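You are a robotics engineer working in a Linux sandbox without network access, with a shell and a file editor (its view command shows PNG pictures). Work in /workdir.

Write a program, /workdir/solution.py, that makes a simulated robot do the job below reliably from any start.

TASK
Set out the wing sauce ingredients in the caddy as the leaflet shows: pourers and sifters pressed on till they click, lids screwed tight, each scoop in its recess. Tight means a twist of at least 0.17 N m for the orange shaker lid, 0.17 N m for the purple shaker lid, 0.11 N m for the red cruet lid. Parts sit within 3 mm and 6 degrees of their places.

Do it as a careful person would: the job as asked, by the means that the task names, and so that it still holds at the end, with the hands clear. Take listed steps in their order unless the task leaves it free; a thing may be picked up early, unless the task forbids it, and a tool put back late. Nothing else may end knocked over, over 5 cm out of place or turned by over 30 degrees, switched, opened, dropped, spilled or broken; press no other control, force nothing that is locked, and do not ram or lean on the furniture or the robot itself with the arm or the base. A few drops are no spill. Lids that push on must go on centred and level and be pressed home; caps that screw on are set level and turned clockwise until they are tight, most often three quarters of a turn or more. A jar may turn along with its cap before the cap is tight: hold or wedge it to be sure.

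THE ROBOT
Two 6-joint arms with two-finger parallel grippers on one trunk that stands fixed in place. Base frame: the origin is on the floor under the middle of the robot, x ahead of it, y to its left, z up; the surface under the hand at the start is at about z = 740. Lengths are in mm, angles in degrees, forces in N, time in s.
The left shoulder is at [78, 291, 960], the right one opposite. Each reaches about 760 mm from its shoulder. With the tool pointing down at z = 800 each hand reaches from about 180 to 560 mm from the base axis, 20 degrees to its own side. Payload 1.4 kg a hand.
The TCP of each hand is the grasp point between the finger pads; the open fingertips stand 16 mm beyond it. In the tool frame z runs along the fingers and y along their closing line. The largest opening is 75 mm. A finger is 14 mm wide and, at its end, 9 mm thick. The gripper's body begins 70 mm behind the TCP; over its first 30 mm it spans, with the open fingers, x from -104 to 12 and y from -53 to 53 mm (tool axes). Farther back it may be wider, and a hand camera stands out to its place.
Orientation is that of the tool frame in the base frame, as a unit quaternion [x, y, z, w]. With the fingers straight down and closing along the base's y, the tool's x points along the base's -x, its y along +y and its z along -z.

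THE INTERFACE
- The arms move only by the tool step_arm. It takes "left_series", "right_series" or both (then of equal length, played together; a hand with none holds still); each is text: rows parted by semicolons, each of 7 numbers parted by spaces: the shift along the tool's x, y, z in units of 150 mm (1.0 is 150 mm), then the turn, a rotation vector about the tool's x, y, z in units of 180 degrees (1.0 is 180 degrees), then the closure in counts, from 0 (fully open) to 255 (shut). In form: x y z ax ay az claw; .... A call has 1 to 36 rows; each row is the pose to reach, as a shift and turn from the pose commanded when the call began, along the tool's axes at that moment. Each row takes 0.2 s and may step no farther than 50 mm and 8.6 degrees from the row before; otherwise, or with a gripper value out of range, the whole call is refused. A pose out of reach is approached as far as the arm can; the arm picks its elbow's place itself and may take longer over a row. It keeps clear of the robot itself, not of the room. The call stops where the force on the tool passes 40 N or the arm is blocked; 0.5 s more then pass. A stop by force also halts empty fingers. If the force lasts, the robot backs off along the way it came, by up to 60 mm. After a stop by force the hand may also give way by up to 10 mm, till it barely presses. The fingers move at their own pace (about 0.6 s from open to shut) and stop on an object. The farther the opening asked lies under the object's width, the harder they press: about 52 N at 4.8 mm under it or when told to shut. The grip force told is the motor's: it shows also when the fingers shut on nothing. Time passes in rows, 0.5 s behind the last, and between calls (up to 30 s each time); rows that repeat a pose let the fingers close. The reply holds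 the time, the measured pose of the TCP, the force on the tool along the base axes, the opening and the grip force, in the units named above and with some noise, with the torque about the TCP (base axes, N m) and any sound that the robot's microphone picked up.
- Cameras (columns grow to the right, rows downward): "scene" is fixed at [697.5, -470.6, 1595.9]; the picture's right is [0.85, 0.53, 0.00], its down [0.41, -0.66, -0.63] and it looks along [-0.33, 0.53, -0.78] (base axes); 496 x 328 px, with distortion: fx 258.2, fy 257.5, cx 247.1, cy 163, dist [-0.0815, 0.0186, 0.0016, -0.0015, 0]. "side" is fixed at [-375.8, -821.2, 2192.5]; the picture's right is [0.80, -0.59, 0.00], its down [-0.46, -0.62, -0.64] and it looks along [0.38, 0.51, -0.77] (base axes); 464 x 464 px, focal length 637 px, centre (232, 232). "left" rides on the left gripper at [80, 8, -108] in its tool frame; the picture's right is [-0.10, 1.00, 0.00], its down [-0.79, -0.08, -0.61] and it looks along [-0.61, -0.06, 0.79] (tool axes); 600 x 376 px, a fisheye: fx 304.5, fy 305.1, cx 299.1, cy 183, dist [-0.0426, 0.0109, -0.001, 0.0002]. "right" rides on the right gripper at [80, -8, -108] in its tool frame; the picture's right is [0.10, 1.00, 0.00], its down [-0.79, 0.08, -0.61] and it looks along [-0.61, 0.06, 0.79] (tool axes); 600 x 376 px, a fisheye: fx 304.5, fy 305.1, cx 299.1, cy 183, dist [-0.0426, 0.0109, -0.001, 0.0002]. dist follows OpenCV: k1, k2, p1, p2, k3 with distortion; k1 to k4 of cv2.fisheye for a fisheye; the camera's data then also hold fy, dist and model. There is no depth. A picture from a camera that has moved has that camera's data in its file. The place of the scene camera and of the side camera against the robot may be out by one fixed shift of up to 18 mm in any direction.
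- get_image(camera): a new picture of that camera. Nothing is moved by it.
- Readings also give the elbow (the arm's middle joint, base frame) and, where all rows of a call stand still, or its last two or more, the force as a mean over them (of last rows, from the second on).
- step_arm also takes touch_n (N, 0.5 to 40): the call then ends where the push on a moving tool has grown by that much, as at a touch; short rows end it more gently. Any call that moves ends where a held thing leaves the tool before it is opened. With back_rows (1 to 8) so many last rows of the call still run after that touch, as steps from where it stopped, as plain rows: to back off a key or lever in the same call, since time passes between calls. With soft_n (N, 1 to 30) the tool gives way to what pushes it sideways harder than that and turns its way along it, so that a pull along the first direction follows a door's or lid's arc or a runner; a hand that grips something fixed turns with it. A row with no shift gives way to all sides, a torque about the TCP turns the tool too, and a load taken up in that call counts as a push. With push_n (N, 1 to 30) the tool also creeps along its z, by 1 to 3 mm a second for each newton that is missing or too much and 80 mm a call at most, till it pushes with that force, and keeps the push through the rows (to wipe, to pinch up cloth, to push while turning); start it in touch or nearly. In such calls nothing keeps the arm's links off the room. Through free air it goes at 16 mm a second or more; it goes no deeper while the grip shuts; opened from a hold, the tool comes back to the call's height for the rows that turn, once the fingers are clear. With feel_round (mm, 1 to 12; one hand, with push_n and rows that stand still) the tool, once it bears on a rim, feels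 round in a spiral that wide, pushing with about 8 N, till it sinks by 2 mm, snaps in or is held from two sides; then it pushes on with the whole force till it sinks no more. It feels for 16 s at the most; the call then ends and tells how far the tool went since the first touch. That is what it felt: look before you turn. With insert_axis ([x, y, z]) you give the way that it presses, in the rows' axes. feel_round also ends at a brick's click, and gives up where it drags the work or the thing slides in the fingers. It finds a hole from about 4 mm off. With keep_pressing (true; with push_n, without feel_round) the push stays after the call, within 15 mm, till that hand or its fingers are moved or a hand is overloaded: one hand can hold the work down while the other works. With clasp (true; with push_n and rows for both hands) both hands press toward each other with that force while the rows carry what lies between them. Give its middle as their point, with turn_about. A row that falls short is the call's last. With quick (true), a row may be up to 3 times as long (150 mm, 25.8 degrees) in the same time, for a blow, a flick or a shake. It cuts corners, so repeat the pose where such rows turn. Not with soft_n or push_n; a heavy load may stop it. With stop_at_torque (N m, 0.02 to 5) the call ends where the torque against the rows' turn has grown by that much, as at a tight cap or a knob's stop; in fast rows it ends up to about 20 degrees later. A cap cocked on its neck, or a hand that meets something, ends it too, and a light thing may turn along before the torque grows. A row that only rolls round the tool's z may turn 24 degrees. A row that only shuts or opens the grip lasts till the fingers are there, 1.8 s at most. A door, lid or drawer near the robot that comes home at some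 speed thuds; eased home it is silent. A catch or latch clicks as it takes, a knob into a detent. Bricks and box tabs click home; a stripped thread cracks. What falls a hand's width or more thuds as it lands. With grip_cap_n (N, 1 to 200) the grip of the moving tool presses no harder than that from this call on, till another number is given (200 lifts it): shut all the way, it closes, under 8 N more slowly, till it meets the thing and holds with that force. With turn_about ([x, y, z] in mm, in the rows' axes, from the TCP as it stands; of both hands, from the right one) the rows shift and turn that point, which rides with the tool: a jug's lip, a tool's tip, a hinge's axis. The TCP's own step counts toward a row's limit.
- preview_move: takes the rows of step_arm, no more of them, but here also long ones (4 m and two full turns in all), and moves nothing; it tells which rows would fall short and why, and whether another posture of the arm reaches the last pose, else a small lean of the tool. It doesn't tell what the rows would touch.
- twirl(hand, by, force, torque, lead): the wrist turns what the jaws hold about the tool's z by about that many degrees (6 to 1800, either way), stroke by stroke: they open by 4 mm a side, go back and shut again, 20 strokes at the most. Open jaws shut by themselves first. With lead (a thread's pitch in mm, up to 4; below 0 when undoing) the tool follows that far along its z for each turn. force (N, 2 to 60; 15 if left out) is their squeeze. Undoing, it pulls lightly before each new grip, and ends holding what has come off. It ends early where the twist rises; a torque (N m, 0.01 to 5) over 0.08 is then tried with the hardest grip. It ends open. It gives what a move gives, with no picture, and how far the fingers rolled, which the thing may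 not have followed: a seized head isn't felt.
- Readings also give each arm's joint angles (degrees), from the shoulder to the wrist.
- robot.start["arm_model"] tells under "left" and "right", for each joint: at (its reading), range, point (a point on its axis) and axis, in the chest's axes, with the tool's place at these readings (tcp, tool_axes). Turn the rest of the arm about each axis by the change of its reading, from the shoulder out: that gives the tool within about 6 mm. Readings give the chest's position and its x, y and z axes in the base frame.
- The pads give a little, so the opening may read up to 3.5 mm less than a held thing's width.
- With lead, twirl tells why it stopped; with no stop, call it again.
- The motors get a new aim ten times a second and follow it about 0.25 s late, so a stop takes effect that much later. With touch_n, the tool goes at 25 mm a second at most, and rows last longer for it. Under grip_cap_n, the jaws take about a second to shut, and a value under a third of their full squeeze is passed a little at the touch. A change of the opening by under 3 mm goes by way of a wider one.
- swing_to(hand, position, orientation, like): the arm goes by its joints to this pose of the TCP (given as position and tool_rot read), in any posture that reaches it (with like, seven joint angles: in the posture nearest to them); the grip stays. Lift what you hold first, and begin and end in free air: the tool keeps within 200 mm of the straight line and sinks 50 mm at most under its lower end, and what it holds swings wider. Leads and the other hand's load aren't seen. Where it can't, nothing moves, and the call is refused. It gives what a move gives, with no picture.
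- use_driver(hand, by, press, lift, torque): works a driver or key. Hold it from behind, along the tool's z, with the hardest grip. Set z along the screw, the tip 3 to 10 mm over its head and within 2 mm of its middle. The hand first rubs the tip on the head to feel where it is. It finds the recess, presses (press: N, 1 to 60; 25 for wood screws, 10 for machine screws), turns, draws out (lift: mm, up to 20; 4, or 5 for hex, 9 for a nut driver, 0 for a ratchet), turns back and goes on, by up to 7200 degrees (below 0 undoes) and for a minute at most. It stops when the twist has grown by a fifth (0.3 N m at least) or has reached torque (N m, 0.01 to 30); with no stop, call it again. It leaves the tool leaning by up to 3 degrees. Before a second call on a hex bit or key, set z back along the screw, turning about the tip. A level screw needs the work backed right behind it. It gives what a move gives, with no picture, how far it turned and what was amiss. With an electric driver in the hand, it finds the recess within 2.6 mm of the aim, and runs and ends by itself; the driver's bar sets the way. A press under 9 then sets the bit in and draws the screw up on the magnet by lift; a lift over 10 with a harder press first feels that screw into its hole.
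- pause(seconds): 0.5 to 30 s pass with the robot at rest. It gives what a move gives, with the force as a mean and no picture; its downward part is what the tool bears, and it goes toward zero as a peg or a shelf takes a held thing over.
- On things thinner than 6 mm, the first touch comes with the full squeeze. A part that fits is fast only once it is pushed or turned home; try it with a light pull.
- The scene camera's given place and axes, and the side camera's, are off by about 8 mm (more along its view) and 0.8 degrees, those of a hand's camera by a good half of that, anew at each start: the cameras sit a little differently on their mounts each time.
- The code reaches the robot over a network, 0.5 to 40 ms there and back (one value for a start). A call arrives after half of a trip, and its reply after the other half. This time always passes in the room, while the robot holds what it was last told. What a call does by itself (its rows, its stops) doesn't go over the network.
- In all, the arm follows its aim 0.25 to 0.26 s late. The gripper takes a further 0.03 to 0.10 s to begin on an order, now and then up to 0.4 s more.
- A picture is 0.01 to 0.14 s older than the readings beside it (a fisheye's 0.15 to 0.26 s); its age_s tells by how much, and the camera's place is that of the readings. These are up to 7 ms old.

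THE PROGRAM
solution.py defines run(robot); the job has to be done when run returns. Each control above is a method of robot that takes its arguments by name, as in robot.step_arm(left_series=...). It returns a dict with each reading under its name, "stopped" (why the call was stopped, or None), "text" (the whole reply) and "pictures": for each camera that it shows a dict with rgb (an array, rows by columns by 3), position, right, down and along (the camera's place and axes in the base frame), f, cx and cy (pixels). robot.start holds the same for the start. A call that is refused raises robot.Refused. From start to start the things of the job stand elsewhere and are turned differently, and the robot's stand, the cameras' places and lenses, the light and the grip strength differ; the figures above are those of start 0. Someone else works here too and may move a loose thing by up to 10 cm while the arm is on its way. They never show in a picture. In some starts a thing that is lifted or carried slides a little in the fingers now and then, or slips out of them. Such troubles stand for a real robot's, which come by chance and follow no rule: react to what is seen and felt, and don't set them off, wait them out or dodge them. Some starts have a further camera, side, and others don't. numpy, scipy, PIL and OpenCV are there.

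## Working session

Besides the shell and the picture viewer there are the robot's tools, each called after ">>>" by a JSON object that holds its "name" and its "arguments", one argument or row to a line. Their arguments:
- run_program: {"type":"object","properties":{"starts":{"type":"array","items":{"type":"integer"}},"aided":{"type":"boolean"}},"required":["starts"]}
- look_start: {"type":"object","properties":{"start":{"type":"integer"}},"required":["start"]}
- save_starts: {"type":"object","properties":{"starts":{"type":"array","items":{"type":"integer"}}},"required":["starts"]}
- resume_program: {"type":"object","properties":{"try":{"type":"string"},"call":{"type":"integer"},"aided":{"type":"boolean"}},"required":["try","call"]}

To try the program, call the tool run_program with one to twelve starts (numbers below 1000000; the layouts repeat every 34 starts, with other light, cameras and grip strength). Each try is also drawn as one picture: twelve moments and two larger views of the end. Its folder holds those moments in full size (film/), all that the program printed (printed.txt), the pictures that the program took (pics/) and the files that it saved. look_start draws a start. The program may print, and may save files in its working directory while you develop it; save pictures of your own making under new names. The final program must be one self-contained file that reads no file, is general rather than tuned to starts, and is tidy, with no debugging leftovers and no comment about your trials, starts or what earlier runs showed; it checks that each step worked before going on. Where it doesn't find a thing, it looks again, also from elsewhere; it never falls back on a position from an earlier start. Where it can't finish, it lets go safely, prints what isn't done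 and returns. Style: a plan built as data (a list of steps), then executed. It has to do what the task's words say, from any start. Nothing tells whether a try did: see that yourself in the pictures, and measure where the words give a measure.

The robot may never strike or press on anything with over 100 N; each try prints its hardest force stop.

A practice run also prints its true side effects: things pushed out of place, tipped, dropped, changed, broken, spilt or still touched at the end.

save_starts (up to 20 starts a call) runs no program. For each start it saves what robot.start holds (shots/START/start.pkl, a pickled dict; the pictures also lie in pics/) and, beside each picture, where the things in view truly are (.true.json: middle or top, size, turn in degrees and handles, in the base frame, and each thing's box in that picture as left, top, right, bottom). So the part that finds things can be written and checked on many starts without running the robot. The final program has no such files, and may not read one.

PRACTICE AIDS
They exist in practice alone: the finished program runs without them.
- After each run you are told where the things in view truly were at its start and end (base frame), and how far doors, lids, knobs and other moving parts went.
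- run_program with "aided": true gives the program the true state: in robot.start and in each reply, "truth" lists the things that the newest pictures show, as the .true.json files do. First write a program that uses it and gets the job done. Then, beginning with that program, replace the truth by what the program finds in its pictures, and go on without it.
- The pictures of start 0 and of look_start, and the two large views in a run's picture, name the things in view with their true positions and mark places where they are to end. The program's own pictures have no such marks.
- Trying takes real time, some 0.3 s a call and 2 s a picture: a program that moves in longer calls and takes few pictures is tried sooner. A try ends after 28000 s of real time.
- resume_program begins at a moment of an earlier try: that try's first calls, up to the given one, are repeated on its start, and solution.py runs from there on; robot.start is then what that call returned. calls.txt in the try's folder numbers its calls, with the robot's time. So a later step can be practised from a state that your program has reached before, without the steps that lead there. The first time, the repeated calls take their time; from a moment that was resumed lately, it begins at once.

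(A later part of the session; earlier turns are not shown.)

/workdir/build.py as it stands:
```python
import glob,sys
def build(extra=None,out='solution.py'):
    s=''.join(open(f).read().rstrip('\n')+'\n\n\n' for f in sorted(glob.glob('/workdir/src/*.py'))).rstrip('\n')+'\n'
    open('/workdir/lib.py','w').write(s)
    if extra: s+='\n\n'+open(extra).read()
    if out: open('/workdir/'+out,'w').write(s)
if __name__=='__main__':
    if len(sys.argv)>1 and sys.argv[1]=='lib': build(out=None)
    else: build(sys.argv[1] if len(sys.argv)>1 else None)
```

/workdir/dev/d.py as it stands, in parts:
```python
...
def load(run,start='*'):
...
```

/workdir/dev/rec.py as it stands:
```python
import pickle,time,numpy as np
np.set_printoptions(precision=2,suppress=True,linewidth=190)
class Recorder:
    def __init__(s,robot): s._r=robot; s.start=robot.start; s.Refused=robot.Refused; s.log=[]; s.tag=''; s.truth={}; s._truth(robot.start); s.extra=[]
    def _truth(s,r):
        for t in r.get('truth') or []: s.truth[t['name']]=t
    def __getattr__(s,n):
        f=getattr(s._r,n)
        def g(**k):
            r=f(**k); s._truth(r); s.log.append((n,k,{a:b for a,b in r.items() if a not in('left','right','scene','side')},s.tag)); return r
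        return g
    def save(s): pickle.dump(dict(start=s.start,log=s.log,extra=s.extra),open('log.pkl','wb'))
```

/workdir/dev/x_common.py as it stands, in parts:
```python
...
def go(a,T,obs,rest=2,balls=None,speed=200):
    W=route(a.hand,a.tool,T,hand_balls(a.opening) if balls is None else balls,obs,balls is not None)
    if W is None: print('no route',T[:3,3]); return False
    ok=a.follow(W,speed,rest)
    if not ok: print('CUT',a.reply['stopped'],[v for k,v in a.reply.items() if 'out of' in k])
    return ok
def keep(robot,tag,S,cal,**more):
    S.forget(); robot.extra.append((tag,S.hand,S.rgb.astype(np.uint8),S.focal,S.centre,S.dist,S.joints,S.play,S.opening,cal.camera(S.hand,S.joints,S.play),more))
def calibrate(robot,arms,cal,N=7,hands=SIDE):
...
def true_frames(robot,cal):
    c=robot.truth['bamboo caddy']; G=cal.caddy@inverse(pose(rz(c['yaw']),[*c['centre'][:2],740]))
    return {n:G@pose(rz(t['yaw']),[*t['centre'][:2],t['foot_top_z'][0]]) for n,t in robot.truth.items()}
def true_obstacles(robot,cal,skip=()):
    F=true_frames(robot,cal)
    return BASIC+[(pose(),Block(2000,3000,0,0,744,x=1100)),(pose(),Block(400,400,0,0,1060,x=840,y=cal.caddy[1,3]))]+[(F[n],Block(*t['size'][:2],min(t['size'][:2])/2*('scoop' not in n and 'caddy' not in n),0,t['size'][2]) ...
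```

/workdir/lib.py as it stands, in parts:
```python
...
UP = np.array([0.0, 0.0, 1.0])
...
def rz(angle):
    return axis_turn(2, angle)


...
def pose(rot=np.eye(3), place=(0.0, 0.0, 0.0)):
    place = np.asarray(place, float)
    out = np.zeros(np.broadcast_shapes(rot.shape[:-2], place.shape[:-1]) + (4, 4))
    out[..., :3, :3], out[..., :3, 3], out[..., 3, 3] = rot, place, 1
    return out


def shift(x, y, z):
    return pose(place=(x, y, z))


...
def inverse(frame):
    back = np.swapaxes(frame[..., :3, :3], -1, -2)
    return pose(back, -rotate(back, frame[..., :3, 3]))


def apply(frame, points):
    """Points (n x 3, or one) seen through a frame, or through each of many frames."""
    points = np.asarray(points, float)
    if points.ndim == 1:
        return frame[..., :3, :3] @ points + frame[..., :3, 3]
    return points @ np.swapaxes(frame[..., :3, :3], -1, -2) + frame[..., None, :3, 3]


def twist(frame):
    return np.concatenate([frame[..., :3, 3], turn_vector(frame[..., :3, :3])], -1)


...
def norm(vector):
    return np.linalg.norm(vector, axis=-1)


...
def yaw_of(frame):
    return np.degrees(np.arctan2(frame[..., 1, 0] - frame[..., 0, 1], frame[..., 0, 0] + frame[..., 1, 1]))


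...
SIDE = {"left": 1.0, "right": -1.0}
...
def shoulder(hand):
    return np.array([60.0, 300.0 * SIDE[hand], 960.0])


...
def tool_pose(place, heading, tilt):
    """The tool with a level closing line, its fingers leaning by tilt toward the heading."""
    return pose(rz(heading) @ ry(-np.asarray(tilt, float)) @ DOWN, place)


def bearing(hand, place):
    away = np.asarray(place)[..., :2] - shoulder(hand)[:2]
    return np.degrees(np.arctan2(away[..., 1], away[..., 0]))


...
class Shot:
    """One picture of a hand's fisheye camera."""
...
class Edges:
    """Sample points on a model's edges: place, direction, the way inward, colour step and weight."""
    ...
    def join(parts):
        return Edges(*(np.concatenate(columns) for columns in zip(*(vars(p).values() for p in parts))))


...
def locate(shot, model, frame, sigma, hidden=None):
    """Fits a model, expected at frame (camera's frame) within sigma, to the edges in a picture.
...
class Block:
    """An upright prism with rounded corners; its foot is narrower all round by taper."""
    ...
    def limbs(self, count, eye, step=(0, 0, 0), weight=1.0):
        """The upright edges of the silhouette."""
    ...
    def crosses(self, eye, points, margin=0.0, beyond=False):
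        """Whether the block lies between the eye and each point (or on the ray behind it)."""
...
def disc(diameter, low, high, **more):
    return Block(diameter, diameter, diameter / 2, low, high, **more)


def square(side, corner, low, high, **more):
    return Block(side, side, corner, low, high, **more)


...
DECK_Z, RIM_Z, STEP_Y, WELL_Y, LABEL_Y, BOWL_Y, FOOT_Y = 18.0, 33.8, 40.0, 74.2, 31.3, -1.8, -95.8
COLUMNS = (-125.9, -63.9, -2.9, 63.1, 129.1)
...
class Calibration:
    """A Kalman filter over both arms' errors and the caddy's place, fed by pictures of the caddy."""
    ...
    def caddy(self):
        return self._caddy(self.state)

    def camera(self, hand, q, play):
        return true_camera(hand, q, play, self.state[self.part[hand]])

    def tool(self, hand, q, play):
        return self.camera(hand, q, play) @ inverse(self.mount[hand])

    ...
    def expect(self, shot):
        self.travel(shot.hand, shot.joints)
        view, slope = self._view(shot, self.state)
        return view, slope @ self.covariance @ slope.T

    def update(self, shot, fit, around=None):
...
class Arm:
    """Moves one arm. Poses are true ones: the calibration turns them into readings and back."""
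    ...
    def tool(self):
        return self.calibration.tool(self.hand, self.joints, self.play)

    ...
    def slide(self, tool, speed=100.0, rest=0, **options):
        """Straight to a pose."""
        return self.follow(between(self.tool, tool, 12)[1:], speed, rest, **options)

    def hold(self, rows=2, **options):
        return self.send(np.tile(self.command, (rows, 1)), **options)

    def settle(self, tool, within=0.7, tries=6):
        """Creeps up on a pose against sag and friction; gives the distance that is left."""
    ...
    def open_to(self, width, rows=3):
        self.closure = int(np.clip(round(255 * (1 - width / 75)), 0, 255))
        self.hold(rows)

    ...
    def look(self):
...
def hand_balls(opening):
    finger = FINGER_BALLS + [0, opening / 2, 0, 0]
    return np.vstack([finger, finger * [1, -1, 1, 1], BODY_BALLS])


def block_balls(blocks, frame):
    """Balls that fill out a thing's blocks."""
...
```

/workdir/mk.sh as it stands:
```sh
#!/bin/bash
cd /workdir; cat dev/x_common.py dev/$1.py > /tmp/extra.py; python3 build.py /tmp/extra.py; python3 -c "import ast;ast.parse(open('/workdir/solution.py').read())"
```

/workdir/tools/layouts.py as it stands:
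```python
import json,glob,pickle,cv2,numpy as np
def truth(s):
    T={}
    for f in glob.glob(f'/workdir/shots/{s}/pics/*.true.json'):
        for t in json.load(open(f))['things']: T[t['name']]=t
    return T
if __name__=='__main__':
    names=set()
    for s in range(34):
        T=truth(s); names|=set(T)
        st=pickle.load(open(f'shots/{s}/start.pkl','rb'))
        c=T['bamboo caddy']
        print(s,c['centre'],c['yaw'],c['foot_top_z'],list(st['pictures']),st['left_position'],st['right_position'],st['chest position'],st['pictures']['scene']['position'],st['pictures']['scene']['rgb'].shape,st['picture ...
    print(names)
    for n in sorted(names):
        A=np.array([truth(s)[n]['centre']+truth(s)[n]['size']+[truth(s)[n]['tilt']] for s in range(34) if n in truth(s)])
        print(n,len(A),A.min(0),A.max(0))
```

View /workdir/view/a.png

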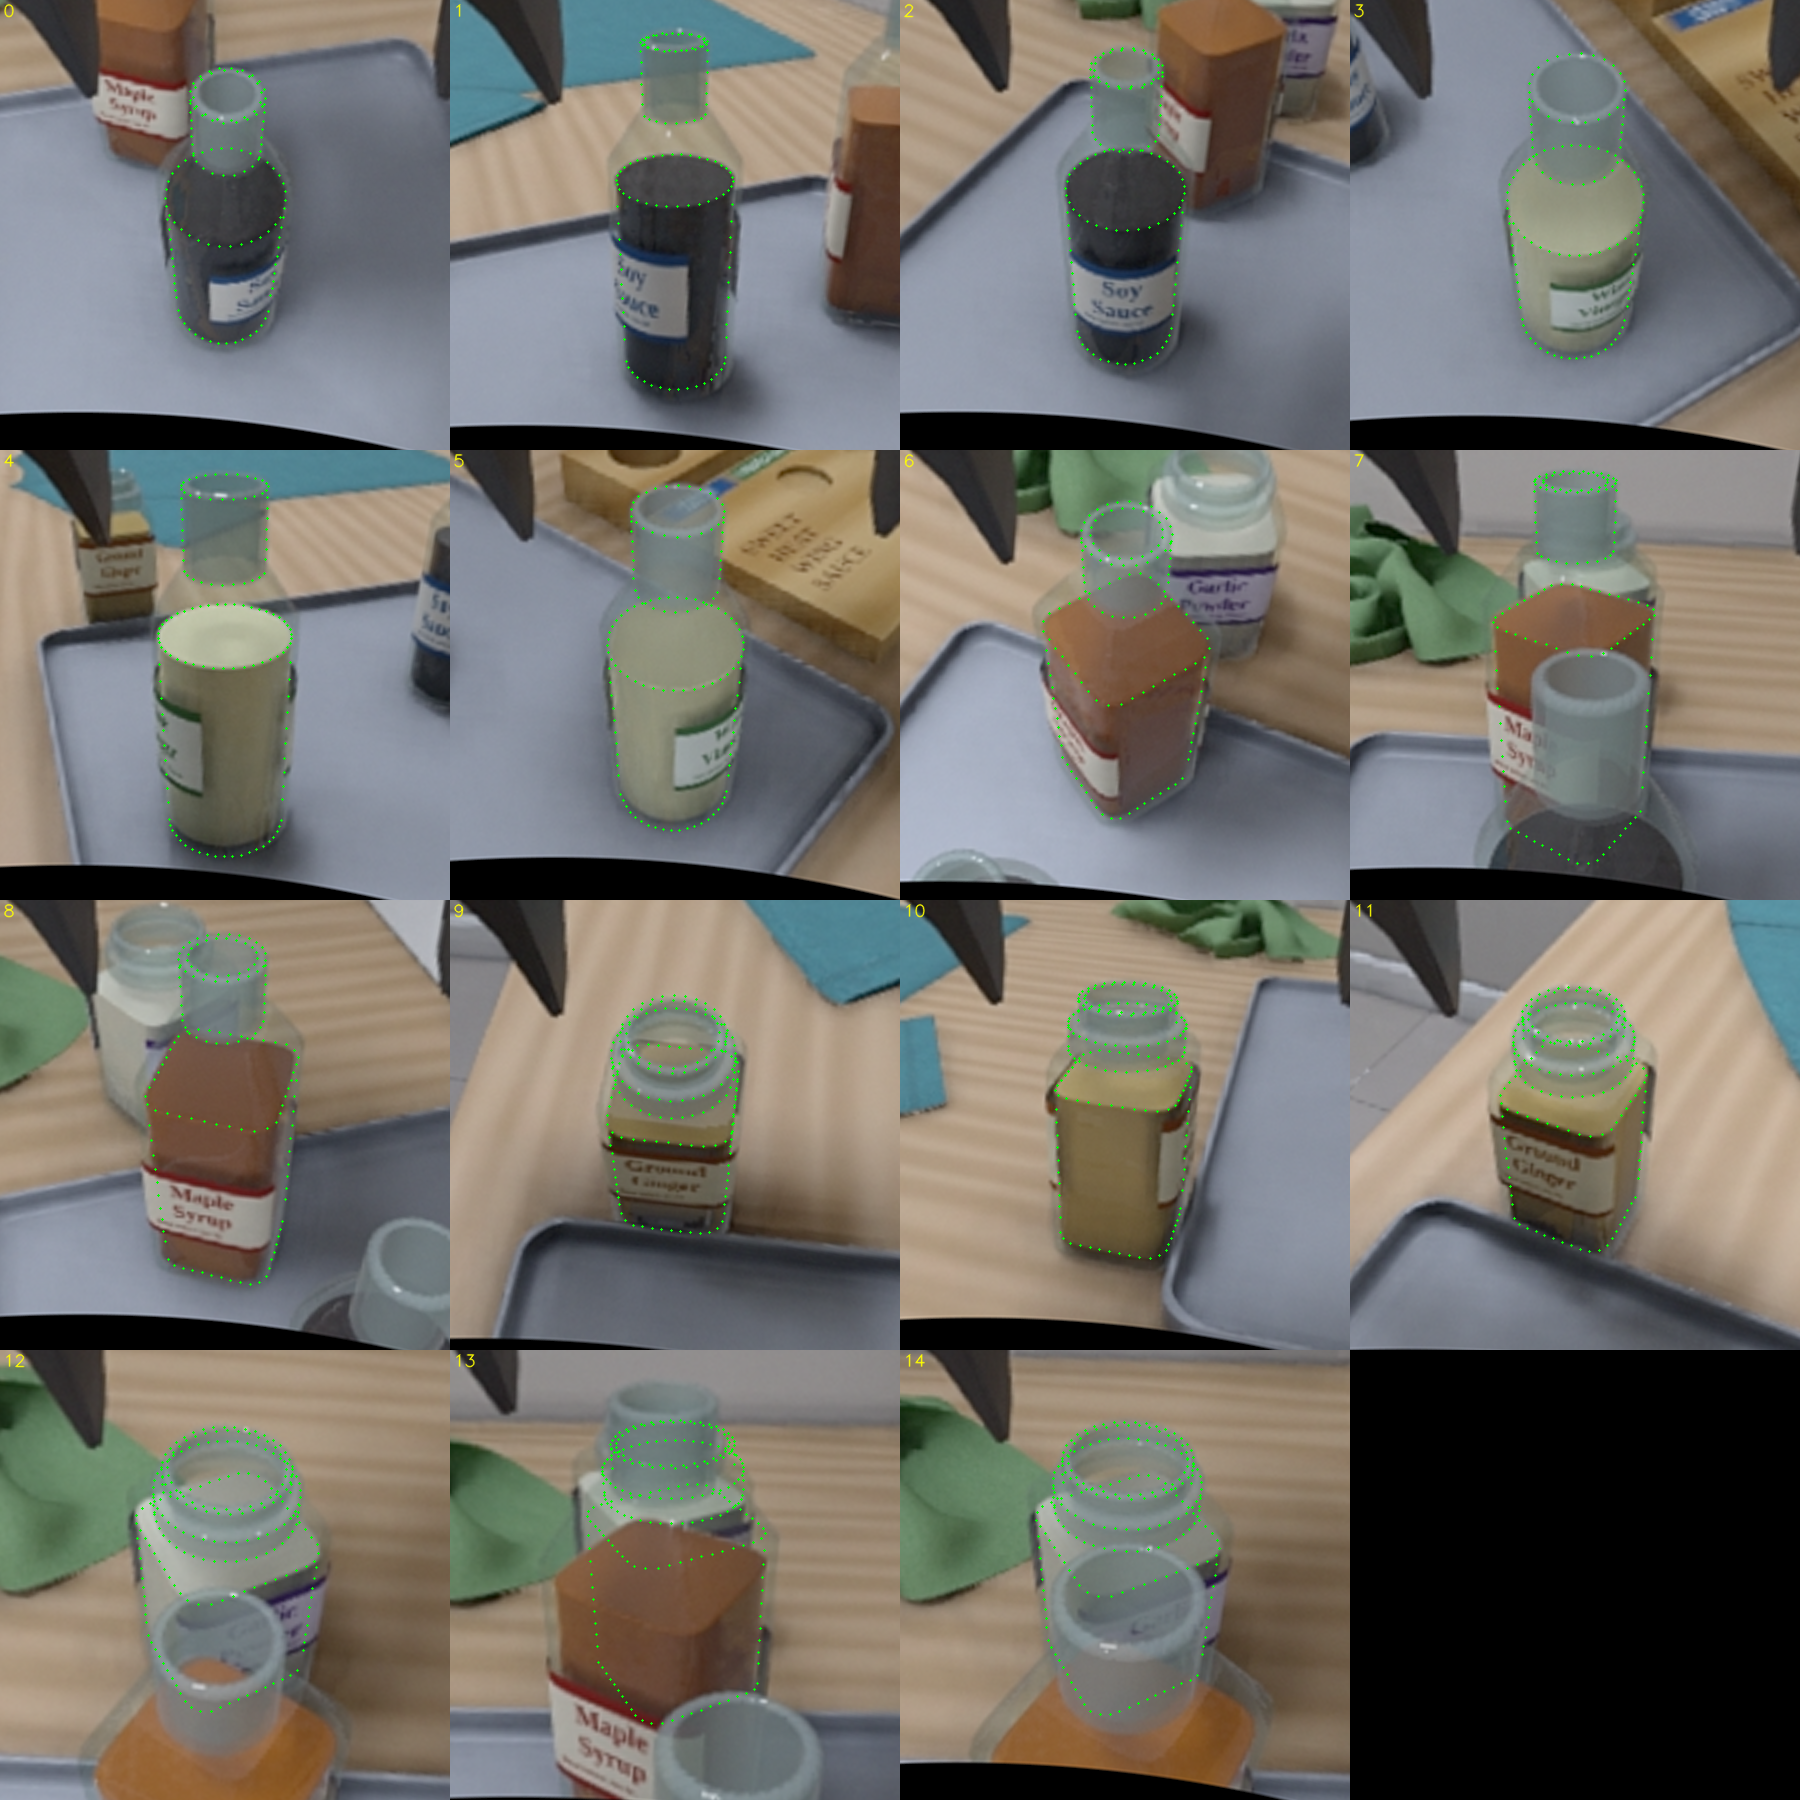

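```bash
cd /workdir && time python3 dev/shapefit.py scoop; python3 - <<'E'
import sys; sys.path.insert(0,'tools')
from layouts import *
T=truth(0)
for n,t in T.items(): print(n,{k:v for k,v in t.items() if k not in('name','box')})
E
```

```text
half teaspoon scoop {'d': 21.9, 'h': 11.4, 'taper': 2.3, 'w': 13.0, 'y0': -20.4, 'y1': -101.5, 'low': 10.9, 'top': 14.5} [0.71 0.8  0.71 0.63 0.65 0.68 0.72]
teaspoon scoop {'d': 27.5, 'h': 12.6, 'taper': 2.0, 'w': 11.9, 'y0': -23.2, 'y1': -101.5, 'low': 9.6, 'top': 14.5} [0.64 0.68 0.74 0.74 0.57 0.67 0.77]
half tablespoon scoop {'d': 31.6, 'h': 14.5, 'taper': 2.9, 'w': 12.1, 'y0': -25.8, 'y1': -101.5, 'low': 10.2, 'top': 15.1} [0.57 0.69 0.78 0.65 0.77 0.61 0.73]
tablespoon scoop {'d': 39.8, 'h': 19.3, 'taper': 4.0, 'w': 13.1, 'y0': -29.9, 'y1': -101.5, 'low': 12.3, 'top': 15.6} [0.64 0.42 0.67 0.67 0.76 0.72 0.76]
bamboo caddy {'centre': [380.0, 159.0, 757.0], 'size': [324.0, 220.0, 34.0], 'yaw': -91.0, 'tilt': 0, 'foot_top_z': [740.0, 774.0]}
soy cruet {'centre': [434.0, 489.0, 805.0], 'size': [41.0, 41.0, 122.0], 'yaw': -63.0, 'tilt': 0, 'foot_top_z': [744.0, 866.0]}
vinegar cruet {'centre': [303.0, 439.0, 807.0], 'size': [46.0, 46.0, 126.0], 'yaw': 92.0, 'tilt': 0, 'foot_top_z': [744.0, 870.0]}
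ginger shaker {'centre': [295.0, 616.0, 784.0], 'size': [42.0, 42.0, 88.0], 'yaw': 0.0, 'tilt': 0, 'foot_top_z': [740.0, 828.0]}
garlic shaker {'centre': [614.0, 501.0, 787.0], 'size': [51.0, 51.0, 94.0], 'yaw': -62.0, 'tilt': 0, 'foot_top_z': [740.0, 834.0]}
maple cruet {'centre': [528.0, 499.0, 808.0], 'size': [45.0, 45.0, 128.0], 'yaw': 59.0, 'tilt': 0, 'foot_top_z': [744.0, 872.0]}
half tablespoon scoop {'centre': [345.0, -57.0, 752.0], 'size': [33.0, 118.0, 16.0], 'yaw': -99.0, 'tilt': 0, 'foot_top_z': [744.0, 760.0]}
half teaspoon scoop {'centre': [402.0, -312.0, 748.0], 'size': [24.0, 113.0, 16.0], 'yaw': -61.0, 'tilt': 0, 'foot_top_z': [740.0, 756.0]}
teaspoon scoop {'centre': [264.0, -183.0, 752.0], 'size': [29.0, 116.0, 16.0], 'yaw': -73.0, 'tilt': 0, 'foot_top_z': [744.0, 760.0]}
tablespoon scoop {'centre': [220.0, -35.0, 750.0], 'size': [41.0, 122.0, 19.0], 'yaw': -180.0, 'tilt': 0, 'foot_top_z': [740.0, 759.0]}
blue pourer {'centre': [277.0, -313.0, 754.0], 'size': [26.0, 26.0, 29.0], 'yaw': 118.0, 'tilt': 0, 'foot_top_z': [740.0, 769.0]}
beige pourer {'centre': [528.0, -92.0, 758.0], 'size': [32.0, 32.0, 29.0], 'yaw': 131.0, 'tilt': 0, 'foot_top_z': [744.0, 773.0]}
yellow sifter {'centre': [528.0, -316.0, 745.0], 'size': [35.0, 35.0, 10.0], 'yaw': -118.0, 'tilt': 0, 'foot_top_z': [740.0, 750.0]}
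orange shaker lid {'centre': [540.0, 106.0, 750.0], 'size': [43.0, 43.0, 20.0], 'yaw': 82.0, 'tilt': 0, 'foot_top_z': [740.0, 760.0]}
white sifter {'centre': [455.0, -72.0, 749.0], 'size': [43.0, 43.0, 10.0], 'yaw': -90.0, 'tilt': 0, 'foot_top_z': [744.0, 754.0]}
purple shaker lid {'centre': [620.0, -169.0, 750.0], 'size': [51.0, 51.0, 20.0], 'yaw': -39.0, 'tilt': 0, 'foot_top_z': [740.0, 760.0]}
real	0m21.730s
user	0m37.046s
sys	0m1.754s
```

View /workdir/view/a.png

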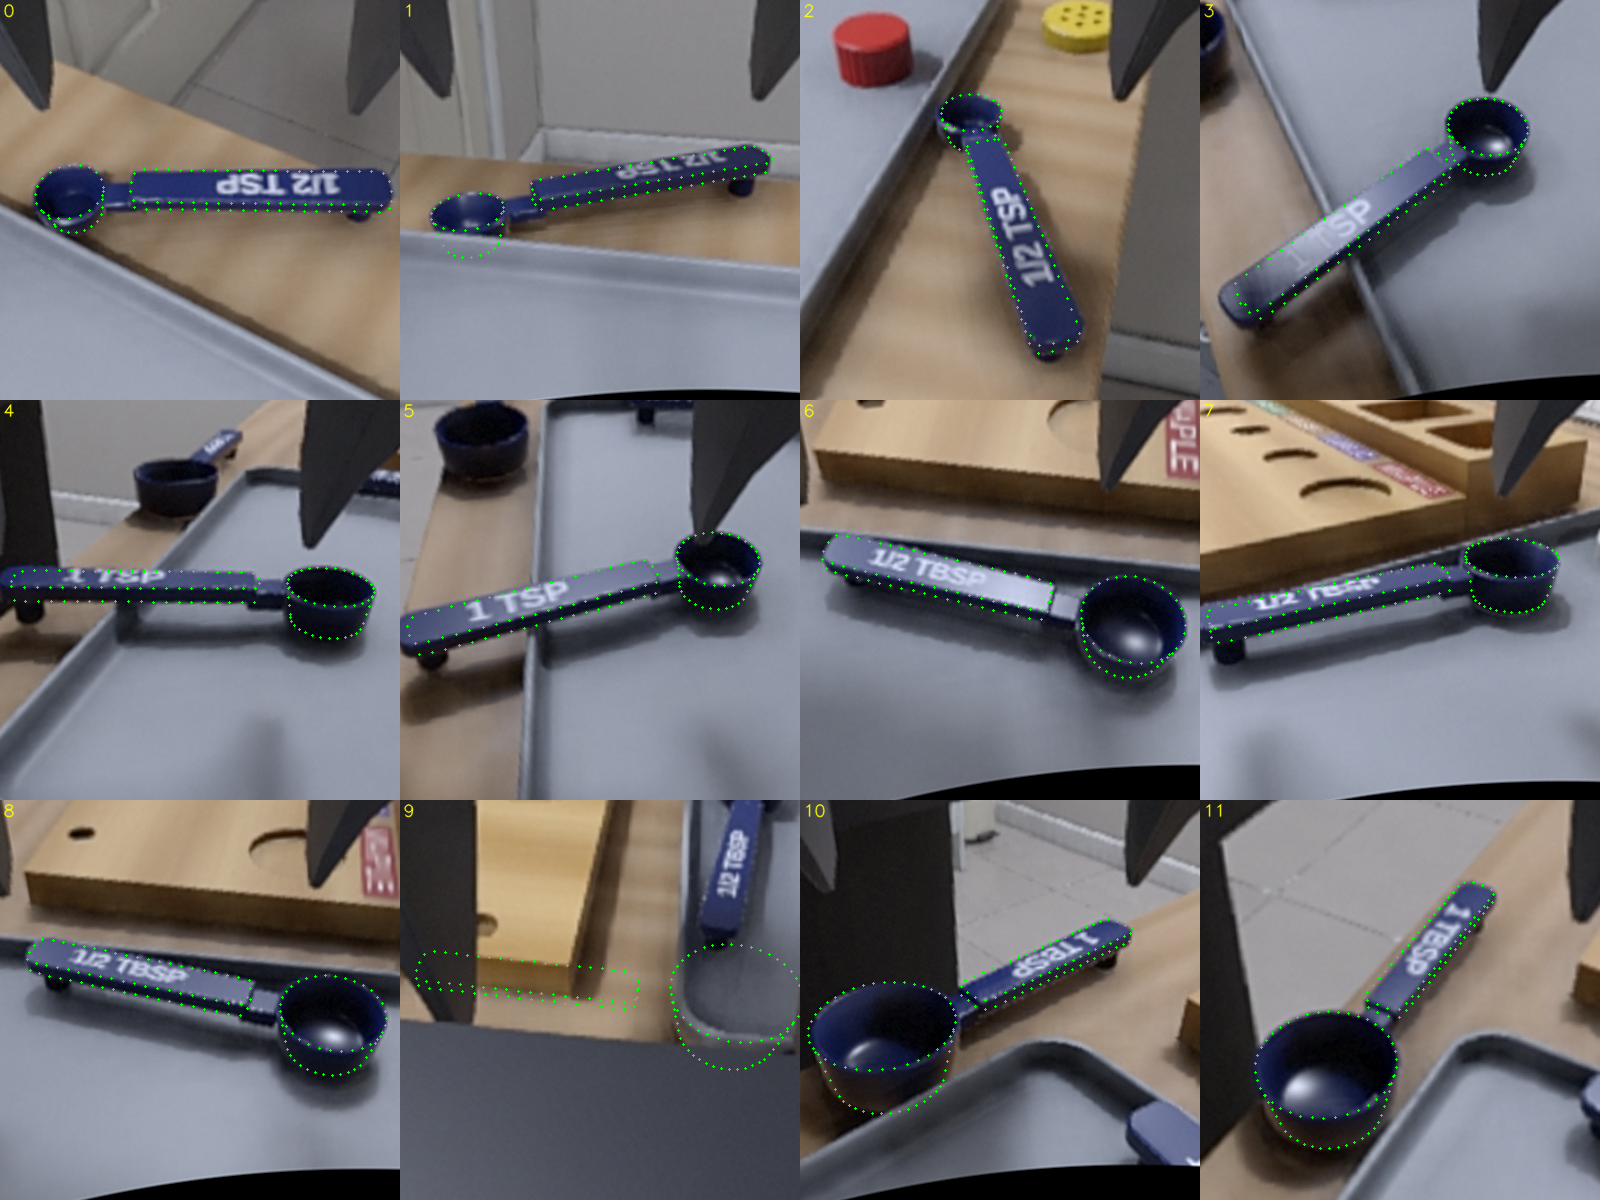

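```bash
cd /workdir && python3 - <<'E'
import sys; sys.path[:0]=['tools','.']
from layouts import *
from lib import *
np.set_printoptions(precision=0,suppress=True,linewidth=170)
sh={h:shoulder(h)[:2] for h in SIDE}
for s in range(34):
    T=truth(s); c=T['bamboo caddy']; C=pose(rz(c['yaw']),[*c['centre'][:2],740])
    w=np.array([apply(C,[x,WELL_Y,0])[:2] for x in COLUMNS])
    far=[(n.replace(' scoop','').replace(' shaker','').replace(' cruet',''),t['centre'][:2],int(min(norm(np.array(t['centre'][:2])-sh[h]) for h in SIDE))) for n,t in T.items() if 'caddy' not in n]
    print(s,c['centre'][:2],c['yaw'],'L',norm(w-sh['left']),'R',norm(w-sh['right']),[(n,d) for n,p,d in far if d>585 or d<200])
E
```

```text
0 [380.0, 159.0] -91.0 L [397. 403. 418. 444. 477.] R [705. 654. 606. 557. 511.] [('garlic', 589)]
1 [500.0, 10.0] -90.0 L [540. 562. 589. 624. 663.] R [674. 636. 602. 570. 545.] [('soy', 675), ('beige pourer', 599), ('yellow sifter', 659), ('white sifter', 654)]
2 [375.0, 22.0] -89.0 L [415. 443. 476. 517. 564.] R [593. 548. 508. 469. 437.] []
3 [526.0, 48.0] 86.0 L [534. 497. 465. 437. 418.] R [446. 484. 526. 575. 627.] [('soy', 667), ('orange lid', 592), ('purple lid', 662)]
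4 [450.0, 210.0] -90.0 L [466. 465. 472. 489. 513.] R [787. 738. 692. 644. 600.] [('maple', 729), ('yellow sifter', 656)]
5 [328.0, 116.0] -91.0 L [349. 364. 388. 422. 463.] R [641. 589. 540. 490. 444.] []
6 [395.0, 75.0] -89.0 L [419. 438. 465. 501. 542.] R [646. 600. 558. 516. 480.] []
7 [400.0, 110.0] -90.0 L [419. 433. 454. 485. 523.] R [677. 629. 585. 540. 500.] []
8 [487.0, 65.0] -180.0 L [633. 580. 530. 478. 429.] R [625. 571. 519. 466. 416.] [('orange lid', 660)]
9 [429.0, 219.0] 6.0 L [237. 298. 358. 424. 490.] R [626. 657. 692. 734. 779.] [('soy', 669), ('vinegar', 594), ('orange lid', 589)]
10 [350.0, 210.0] -90.0 L [366. 365. 374. 395. 425.] R [733. 680. 629. 577. 527.] [('soy', 142)]
11 [332.0, 170.0] -91.0 L [348. 354. 369. 396. 431.] R [689. 636. 585. 533. 483.] [('maple', 595), ('blue pourer', 145)]
12 [413.0, 46.0] -9.0 L [289. 346. 404. 468. 532.] R [500. 525. 554. 592. 634.] [('teaspoon', 199)]
13 [400.0, 110.0] -90.0 L [419. 433. 454. 485. 523.] R [677. 629. 585. 540. 500.] []
14 [400.0, 60.0] -90.0 L [430. 450. 477. 513. 555.] R [638. 593. 551. 510. 474.] [('garlic', 642)]
15 [400.0, 60.0] -90.0 L [430. 450. 477. 513. 555.] R [638. 593. 551. 510. 474.] [('half tablespoon', 184)]
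16 [388.0, 144.0] -179.0 L [509. 455. 404. 353. 307.] R [588. 541. 497. 455. 419.] [('beige pourer', 593)]
17 [337.0, 64.0] -100.0 L [392. 406. 428. 460. 499.] R [603. 549. 498. 446. 397.] []
18 [400.0, 160.0] -90.0 L [414. 421. 436. 461. 494.] R [718. 668. 621. 574. 530.] []
19 [483.0, 112.0] -91.0 L [503. 514. 531. 557. 588.] R [733. 688. 647. 606. 569.] [('beige pourer', 658), ('yellow sifter', 597), ('orange lid', 647), ('white sifter', 638), ('purple lid', 655)]
20 [431.0, 163.0] -79.0 L [420. 436. 459. 492. 531.] R [733. 691. 653. 617. 585.] [('garlic', 616), ('blue pourer', 635), ('white sifter', 628), ('purple lid', 594)]
21 [400.0, 110.0] -90.0 L [419. 433. 454. 485. 523.] R [677. 629. 585. 540. 500.] []
22 [450.0, 60.0] -90.0 L [478. 496. 521. 554. 593.] R [672. 629. 589. 551. 518.] [('beige pourer', 614), ('white sifter', 613)]
23 [344.0, 29.0] -91.0 L [389. 415. 448. 490. 536.] R [579. 531. 487. 444. 408.] []
24 [387.0, 214.0] 92.0 L [335. 297. 269. 252. 252.] R [464. 515. 568. 627. 687.] [('vinegar', 640), ('maple', 655), ('white sifter', 592)]
25 [400.0, 60.0] -90.0 L [430. 450. 477. 513. 555.] R [638. 593. 551. 510. 474.] []
26 [485.0, 74.0] -89.0 L [507. 523. 546. 577. 614.] R [706. 664. 626. 590. 559.] [('soy', 667), ('maple', 661), ('blue pourer', 665), ('orange lid', 663), ('purple lid', 657)]
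27 [455.0, 159.0] -89.0 L [467. 474. 489. 512. 543.] R [749. 703. 659. 616. 576.] [('yellow sifter', 595), ('orange lid', 617)]
28 [350.0, 60.0] -90.0 L [382. 405. 435. 474. 519.] R [607. 559. 514. 470. 431.] []
29 [450.0, 160.0] -90.0 L [464. 470. 484. 507. 537.] R [748. 700. 656. 611. 570.] [('soy', 668), ('tablespoon', 608), ('white sifter', 607)]
30 [350.0, 110.0] -90.0 L [370. 385. 409. 444. 484.] R [648. 598. 551. 503. 460.] []
31 [400.0, 160.0] -90.0 L [414. 421. 436. 461. 494.] R [718. 668. 621. 574. 530.] [('soy', 164), ('yellow sifter', 591)]
32 [540.0, 157.0] -82.0 L [536. 549. 568. 595. 628.] R [799. 760. 726. 693. 665.] [('maple', 592), ('beige pourer', 662), ('purple lid', 686)]
33 [496.0, 181.0] 166.0 L [584. 523. 462. 398. 334.] R [660. 621. 586. 554. 529.] [('vinegar', 601), ('garlic', 645), ('tablespoon', 671), ('blue pourer', 610), ('orange lid', 656)]
```

```bash
cd /workdir
head -5 runs/015_start0/calls.txt; tail -3 runs/015_start0/calls.txt; ls runs; python3 - <<'E'
import pickle
L=pickle.load(open('/workdir/runs/015_start0/log.pkl','rb'))
print(len(L['log'])); print(L['log'][5][2]['text'])
E
```

```text
1 3.2 s step_arm
2 5.3 s step_arm
3 6.3 s pause
4 6.3 s get_image
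5 10.6 s step_arm
262 362.7 s pause
263 362.7 s get_image
264 366.2 s step_arm
003_start4
004_start0
005_start14
006_start0
007_start0
008_start0
009_start0
010_start0
011_start30
012_start30
013_start30
014_start1
014_start12
014_start2
014_start3
014_start7
014_start9
015_start0
264
clock: 11.6
left_position: [172.7, 519.9, 999.0]
left_tool_rot: [-0.523, 0.852, 0.001, -0.003]
left_contact_force: [0.0, -0.4, 0.2]
left_mean force: [-0.09, -0.47, -0.24]
left_moment: [0.01, 0.02, 0.0]
left_width: 75.0
left_grasp_force: 0.0
left_joint angles: [-62.7, 4.4, 0.0, 95.7, 80.1, 90.2, 0.3]
left_elbow: [80.3, 336.1, 1222.5]
right_position: [384.7, 16.3, 930.9]
right_tool_rot: [0.733, -0.666, -0.104, -0.09]
right_contact_force: [-1.0, -1.2, 0.6]
right_mean force: [-0.97, -0.5, -0.14]
right_moment: [0.0, -0.03, -0.03]
right_width: 75.0
right_grasp_force: 0.1
right_joint angles: [43.9, 39.5, 0.0, 61.4, 69.4, 77.4, -50.5]
right_elbow: [194.7, -169.3, 1165.1]
chest position: [-0.1, -0.0, 960.1]
chest axes: [[1.0, 0.0, 0.0], [0.0, 1.0, 0.0], [0.0, 0.0, 1.0]]
```

```bash
cd /workdir && cat > src/02t_things.py <<'E'
@dataclass(frozen=True)
class Kind:
    """What is known of a thing beforehand. Its frame has its origin under its upright axis."""
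    name: str
    family: str
    drawn: tuple
    solids: tuple
    grip_width: float
    grip_low: float
    period: float = 0.0

    @property
    def top(self):
        return max(block.high for block in self.solids)

    def edges(self, eye):
        """drawn lists blocks, each with the weights of its rim, its sides and its foot."""
        parts = []
        for block, rim, sides, foot in self.drawn:
            around = 4 * int(np.clip((block.width + block.depth) / 7, 3, 11))
            upward = int(np.clip((block.high - block.low) / 4 + 1, 2, 10))
            own = Edges.join([block.rim(around, weight=rim), block.limbs(upward, eye, weight=sides),
                              block.foot(around, eye, weight=foot)])
            own = own[own.weight > 0]
            for other, _, solid, _ in self.drawn:
                if self.family != "bottle" and solid and other.high > block.high:
                    own = own[~other.crosses(eye, own.places, -0.3)]
            parts.append(own)
        return Edges.join(parts)


def cruet(name, side, corner, neck, bore, heights):
    fill, shoulder_z, neck_z, top = heights
    tube = disc(neck, neck_z, top)
    drawn = ((tube, 1, 1, 1), (disc(bore, 0, top), 0.4, 0, 0), (square(side - 3.8, corner - 1.9, 4, fill), 1, 1, 0.6))
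    solids = (square(side, corner, 0, shoulder_z), disc(neck, shoulder_z, neck_z, taper=(neck - side) / 2), tube)
    return Kind(name, "bottle", drawn, solids, neck, neck_z + 2, 0 if 2 * corner == side else 90)


def shaker(name, side, mouth, ring, fill, top):
    drawn = ((disc(mouth, top - 8, top), 1, 1, 0), (disc(mouth - 4, 0, top), 0.6, 0, 0),
             (disc(ring, top - 16, top - 8), 0.5, 1, 1), (square(side - 4, 7.6, 5, fill), 1, 1, 0.6))
    solids = (square(side, 9, 0, top - 22), disc(ring, 0, top - 8), disc(mouth, 0, top))
    return Kind(name, "bottle", drawn, solids, ring, top - 15, 90)


def pourer(name, size):
    collar, spout = disc(size, 0, 13.8), disc(14.6, 13.8, 29.2)
    return Kind(name, "pourer", ((collar, 1, 1, 1), (spout, 1, 1, 0), (disc(10.4, 0, 29.2), 1, 0, 0)),
                (collar, spout), size, 2.5)


def cap(name, family, size, top, grip_low):
    body = disc(size, 0, top)
    return Kind(name, family, ((body, 1, 1, 1),), (body,), size, grip_low)


def scoop(name, size, top):
    bowl, peg = disc(size, 0, top, taper=size / 10), disc(8, 0, 10, y=FOOT_Y - BOWL_Y)
    start = size / 2 + 9.6
    handle = Block(12.5, 101.5 - start, 3, 10.5, 15.2, y=-(101.5 + start) / 2)
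    return Kind(name, "scoop", ((bowl, 1, 1, 1), (handle, 1, 0, 1)), (bowl, handle, peg), 12.5, 5.0, 360)


KINDS = {kind.name: kind for kind in (
    cruet("soy cruet", 41, 20.5, 19.3, 14.5, (78.2, 84, 101, 122)),
    cruet("vinegar cruet", 46, 23, 24.7, 19.8, (78.6, 84, 101, 126)),
    cruet("maple cruet", 44.5, 9, 23.1, 18.4, (85.7, 92, 108, 128)),
    shaker("ginger shaker", 42, 29.7, 36.1, 61.2, 88), shaker("garlic shaker", 50.5, 37.4, 43.4, 66.8, 94),
    pourer("blue pourer", 26), pourer("beige pourer", 31.8),
    cap("yellow sifter", "sifter", 35.1, 8.6, 1.5), cap("white sifter", "sifter", 42.5, 8.6, 1.5),
    cap("red lid", "lid", 29.4, 16.5, 4), cap("orange shaker lid", "lid", 42.4, 19.3, 5),
    cap("purple shaker lid", "lid", 50.5, 19.3, 5),
    scoop("half teaspoon scoop", 22.2, 11.6), scoop("teaspoon scoop", 27.5, 13.2),
    scoop("half tablespoon scoop", 31.6, 15.0), scoop("tablespoon scoop", 39.6, 19.0))}
E
cat >> dev/x_common.py <<'E'
import pickle,types,os
_m=types.ModuleType('solmod'); sys.modules['solmod']=_m
def _register():
    for k,v in list(globals().items()):
        if isinstance(v,type) and v.__module__==Shot.__module__ and v is not Shot: v.__module__='solmod'; setattr(_m,k,v)
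    Shot.__module__='solmod'; _m.Shot=Shot
class _P(pickle.Pickler):
    def persistent_id(s,o): return 'robot' if isinstance(o,Recorder) else ('kind',o.name) if isinstance(o,Kind) else None
def checkpoint(robot,name,state):
    _register(); os.makedirs('ck',exist_ok=True); n=robot.base+len(robot.log)
    with open(f'ck/{n}.pkl','wb') as f: _P(f).dump((state,robot.truth))
    print('CHECKPOINT',name,n)
def restore(robot,path):
    _register()
    class U(pickle.Unpickler):
        def persistent_load(s,p): return robot if p=='robot' else KINDS[p[1]]
    state,truth=U(open(path,'rb')).load(); robot.truth={**truth,**robot.truth}; robot.base=int(os.path.basename(path)[:-4]); return state
def grip_pose(point,heading,tilt):
    T=tool_pose([0,0,0],heading,tilt); t=np.radians(tilt)
    T[...,:3,3]=point+(7*np.cos(t)+7*np.abs(np.sin(t)))[...,None]*UP-9*T[...,:3,2]; return T
def up(T,z): return shift(0,0,z)@T
def tell(a,tag=''): print(f'{tag:10s} tool',a.tool[:3,3],'F',a.force,'M',a.moment,'w',a.opening,a.squeeze,a.reply['stopped'] or '',[ (k,v) for k,v in a.reply.items() if not k.startswith(('left_','right_','chest')) and k not in('text','clock','stopped','pictures','truth')])
E
sed -i 's/s.extra=\[\]/s.extra=[]; s.base=0/' dev/rec.py
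cat > dev/x6.py <<'E'
def run(robot):
    robot=Recorder(robot); cal=Calibration(); arms={h:Arm(robot,h,cal) for h in SIDE}
    try:
        calibrate(robot,arms,cal,7,['right','left'])
        checkpoint(robot,'cal',(cal,arms))
    finally: robot.save()
E
./mk.sh x6
```

```text
(no output)
```

>>> {"name": "run_program", "arguments": {
  "starts": [0],
  "aided": true
}}

```text
start 0: the program ran to its end; ended at 65 s after 44 calls; force stops 0; side effects: none; picture: runs/016_start0/film.png
truly, at the start (base frame, mm): bamboo caddy middle [380.0, 159.0, 757.0], turned -91.0 degrees; soy cruet middle [434.0, 489.0, 805.0], turned -63.0 degrees; vinegar cruet middle [303.0, 439.0, 807.0], turned 92.0 degrees; ginger shaker middle [295.0, 616.0, 784.0], turned 0.0 degrees; garlic shaker middle [614.0, 501.0, 787.0], turned -62.0 degrees; maple cruet middle [528.0, 499.0, 808.0], turned 59.0 degrees; half tablespoon scoop middle [345.0, -57.0, 752.0], turned -99.0 degrees; half teaspoon scoop middle [402.0, -312.0, 748.0], turned -61.0 degrees; teaspoon scoop middle [264.0, -183.0, 752.0], turned -73.0 degrees; tablespoon scoop middle [220.0, -35.0, 750.0], turned -180.0 degrees; blue pourer middle [277.0, -313.0, 754.0], turned 118.0 degrees; beige pourer middle [528.0, -92.0, 758.0], turned 131.0 degrees; yellow sifter middle [528.0, -316.0, 745.0], turned -118.0 degrees; orange shaker lid middle [540.0, 106.0, 750.0], turned 82.0 degrees; white sifter middle [455.0, -72.0, 749.0], turned -90.0 degrees; purple shaker lid middle [620.0, -169.0, 750.0], turned -39.0 degrees
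truly, at the end (base frame, mm): bamboo caddy middle [380.0, 159.0, 757.0], turned -91.0 degrees; soy cruet middle [434.0, 489.0, 805.0], turned -63.0 degrees; vinegar cruet middle [303.0, 439.0, 807.0], turned 92.0 degrees; ginger shaker middle [295.0, 616.0, 784.0], turned 0.0 degrees; garlic shaker middle [614.0, 501.0, 787.0], turned -62.0 degrees; maple cruet middle [528.0, 499.0, 808.0], turned 59.0 degrees; half tablespoon scoop middle [345.0, -57.0, 752.0], turned -99.0 degrees; half teaspoon scoop middle [402.0, -312.0, 748.0], turned -61.0 degrees; teaspoon scoop middle [264.0, -183.0, 752.0], turned -73.0 degrees; tablespoon scoop middle [220.0, -35.0, 750.0], turned -180.0 degrees; blue pourer middle [277.0, -313.0, 754.0], turned 118.0 degrees; beige pourer middle [528.0, -92.0, 758.0], turned 131.0 degrees; yellow sifter middle [528.0, -316.0, 745.0], turned -118.0 degrees; orange shaker lid middle [540.0, 106.0, 750.0], turned 82.0 degrees; white sifter middle [455.0, -72.0, 749.0], turned -90.0 degrees; purple shaker lid middle [620.0, -169.0, 750.0], turned -39.0 degrees
mount [ 1.26  4.98 -6.58 -0.22 -0.21  0.07]
mount [-0.29  1.37 -4.5  -0.02 -0.05  0.02]
caddy [370.16 162.51 -91.17]
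CHECKPOINT cal 44
```

```bash
cd /workdir && cat >> dev/x_common.py <<'E'
def snap(robot,a,cal,tag,**more):
    S=a.look(); S.camera=cal.camera(a.hand,S.joints,S.play); keep(robot,tag,S,cal,**more); return S
def see(S,kind,frame,s=4,z=2,tilt=.4,yaw=3):
    f=locate(S,kind.edges,inverse(S.camera)@frame,np.array([s,s,z,tilt,tilt,yaw if kind.period else .01])); W=S.camera@f.frame
    print('   see',kind.name,'d',twist(inverse(frame)@W),'sup %.2f seen %.2f'%(f.support,f.seen)); return W
def see_caddy(S,cal,hidden=None):
    V,cov=cal.expect(S); f=locate(S,caddy_edges,V,cov+np.diag([.5,.5,.5,.1,.1,.1])**2,hidden); t0=cal.tool(S.hand,S.joints,S.play); c0=cal.caddy
    if f.support>0.5: cal.update(S,f)
    S.camera=cal.camera(S.hand,S.joints,S.play)
    print('   caddy d',twist(inverse(V)@f.frame),'sup %.2f seen %.2f sur %.1f'%(f.support,f.seen,f.surprise))
def covers(S,items):
    def hidden(P):
        W=apply(S.camera,P); out=np.zeros(len(P),bool)
        for frame,kind in items:
            B=inverse(frame)
            for b in kind.solids: out|=b.crosses(apply(B,S.camera[:3,3]),apply(B,W),1.5)
        return out
    return hidden
def x_pick(robot,a,cal,name,dh=0,tilt=0,frame=None,obs=None,heading=None):
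    k=KINDS[name]; F=true_frames(robot,cal)[name] if frame is None else frame; obs=true_obstacles(robot,cal,[name]) if obs is None else obs
    hd=bearing(a.hand,F[:3,3])+dh if heading is None else heading; G=lambda:grip_pose(F[:3,3]+k.grip_low*UP,hd,np.array(tilt))
    a.closure=int(255*(1-min(75,k.grip_width+18)/75))
    go(a,up(G(),45),obs,1); S=snap(robot,a,cal,name,frame=F); F=see(S,k,F,6,3)
    print('settle',a.settle(up(G(),30))); a.slide(G(),60); print('settle',a.settle(G())); S=snap(robot,a,cal,name,frame=F); F=see(S,k,F,2,2)
    print('settle',a.settle(G())); tell(a,'at'); a.closure=255; a.hold(5); tell(a,'shut'); S=snap(robot,a,cal,name,frame=F); F=see(S,k,F,2,1)
    H=inverse(a.tool)@F; print('held',twist(inverse(H)@inverse(G())@F)); a.slide(up(a.tool,50),80); tell(a,'lifted'); S=snap(robot,a,cal,name,frame=a.tool@H); F=see(S,k,a.tool@H,1.5,1.5,1.5)
    return inverse(a.tool)@F
def x_over(robot,a,cal,name,H,goal,rises,obs,others=()):
    k=KINDS[name]; T=lambda z:up(goal(),z)@inverse(H)
    go(a,T(rises[0]),obs,1,np.vstack([hand_balls(a.opening),block_balls(k.solids,H)]))
    for z in rises:
        a.slide(T(z),60); print('settle',a.settle(T(z))); S=snap(robot,a,cal,name,frame=a.tool@H); see_caddy(S,cal,covers(S,[(a.tool@H,k),*others])); H=inverse(a.tool)@see(S,k,a.tool@H,.7,.7,.5,1)
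    print('settle',a.settle(T(z),.4),twist(inverse(up(goal(),z))@a.tool@H)); return H
def x_bottle(robot,a,cal,name,col,dh=0,tilt=0,dp=0):
    H=x_pick(robot,a,cal,name,dh,tilt); k=KINDS[name]; w=apply(cal.caddy,[COLUMNS[col],WELL_Y,RIM_Z])
    hy=yaw_of(a.tool@H)-np.degrees(np.arctan2(-a.tool[0,1],a.tool[1,1])); yaw=bearing(a.hand,w)+dp+hy-yaw_of(cal.caddy)
    if k.period: yaw=90*round(yaw/90)
    goal=lambda:cal.caddy@pose(rz(yaw),[COLUMNS[col],WELL_Y,RIM_Z])
    H=x_over(robot,a,cal,name,H,goal,(25,5),true_obstacles(robot,cal,[name])); tell(a,'over')
    a.slide(up(goal(),-40)@inverse(H),25,touch_n=6); tell(a,'down'); print('   in caddy',twist(inverse(cal.caddy)@a.tool@H)); S=snap(robot,a,cal,name,frame=a.tool@H)
    a.open_to(k.grip_width+12); tell(a,'open'); F=a.tool@H; a.slide(up(a.tool,45),60); S=snap(robot,a,cal,name,frame=F); see_caddy(S,cal,covers(S,[(F,k)])); F=see(S,k,F,2,2); print('   in caddy',twist(inverse(cal.caddy)@F))
    return F
E
cat > dev/x7.py <<'E'
def run(robot):
    robot=Recorder(robot); cal,arms=restore(robot,'/workdir/runs/016_start0/ck/44.pkl'); a=arms['left']; W={}
    try:
        for n,c,dh,t in (('ginger shaker',2,0,0),('garlic shaker',3,0,30),('soy cruet',0,0,0),('vinegar cruet',1,0,0),('maple cruet',4,0,15)):
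            print('=====',n); W[n]=x_bottle(robot,a,cal,n,c,dh,t); checkpoint(robot,n,(cal,arms,W))
    finally: robot.save()
E
./mk.sh x7
```

```text
(no output)
```

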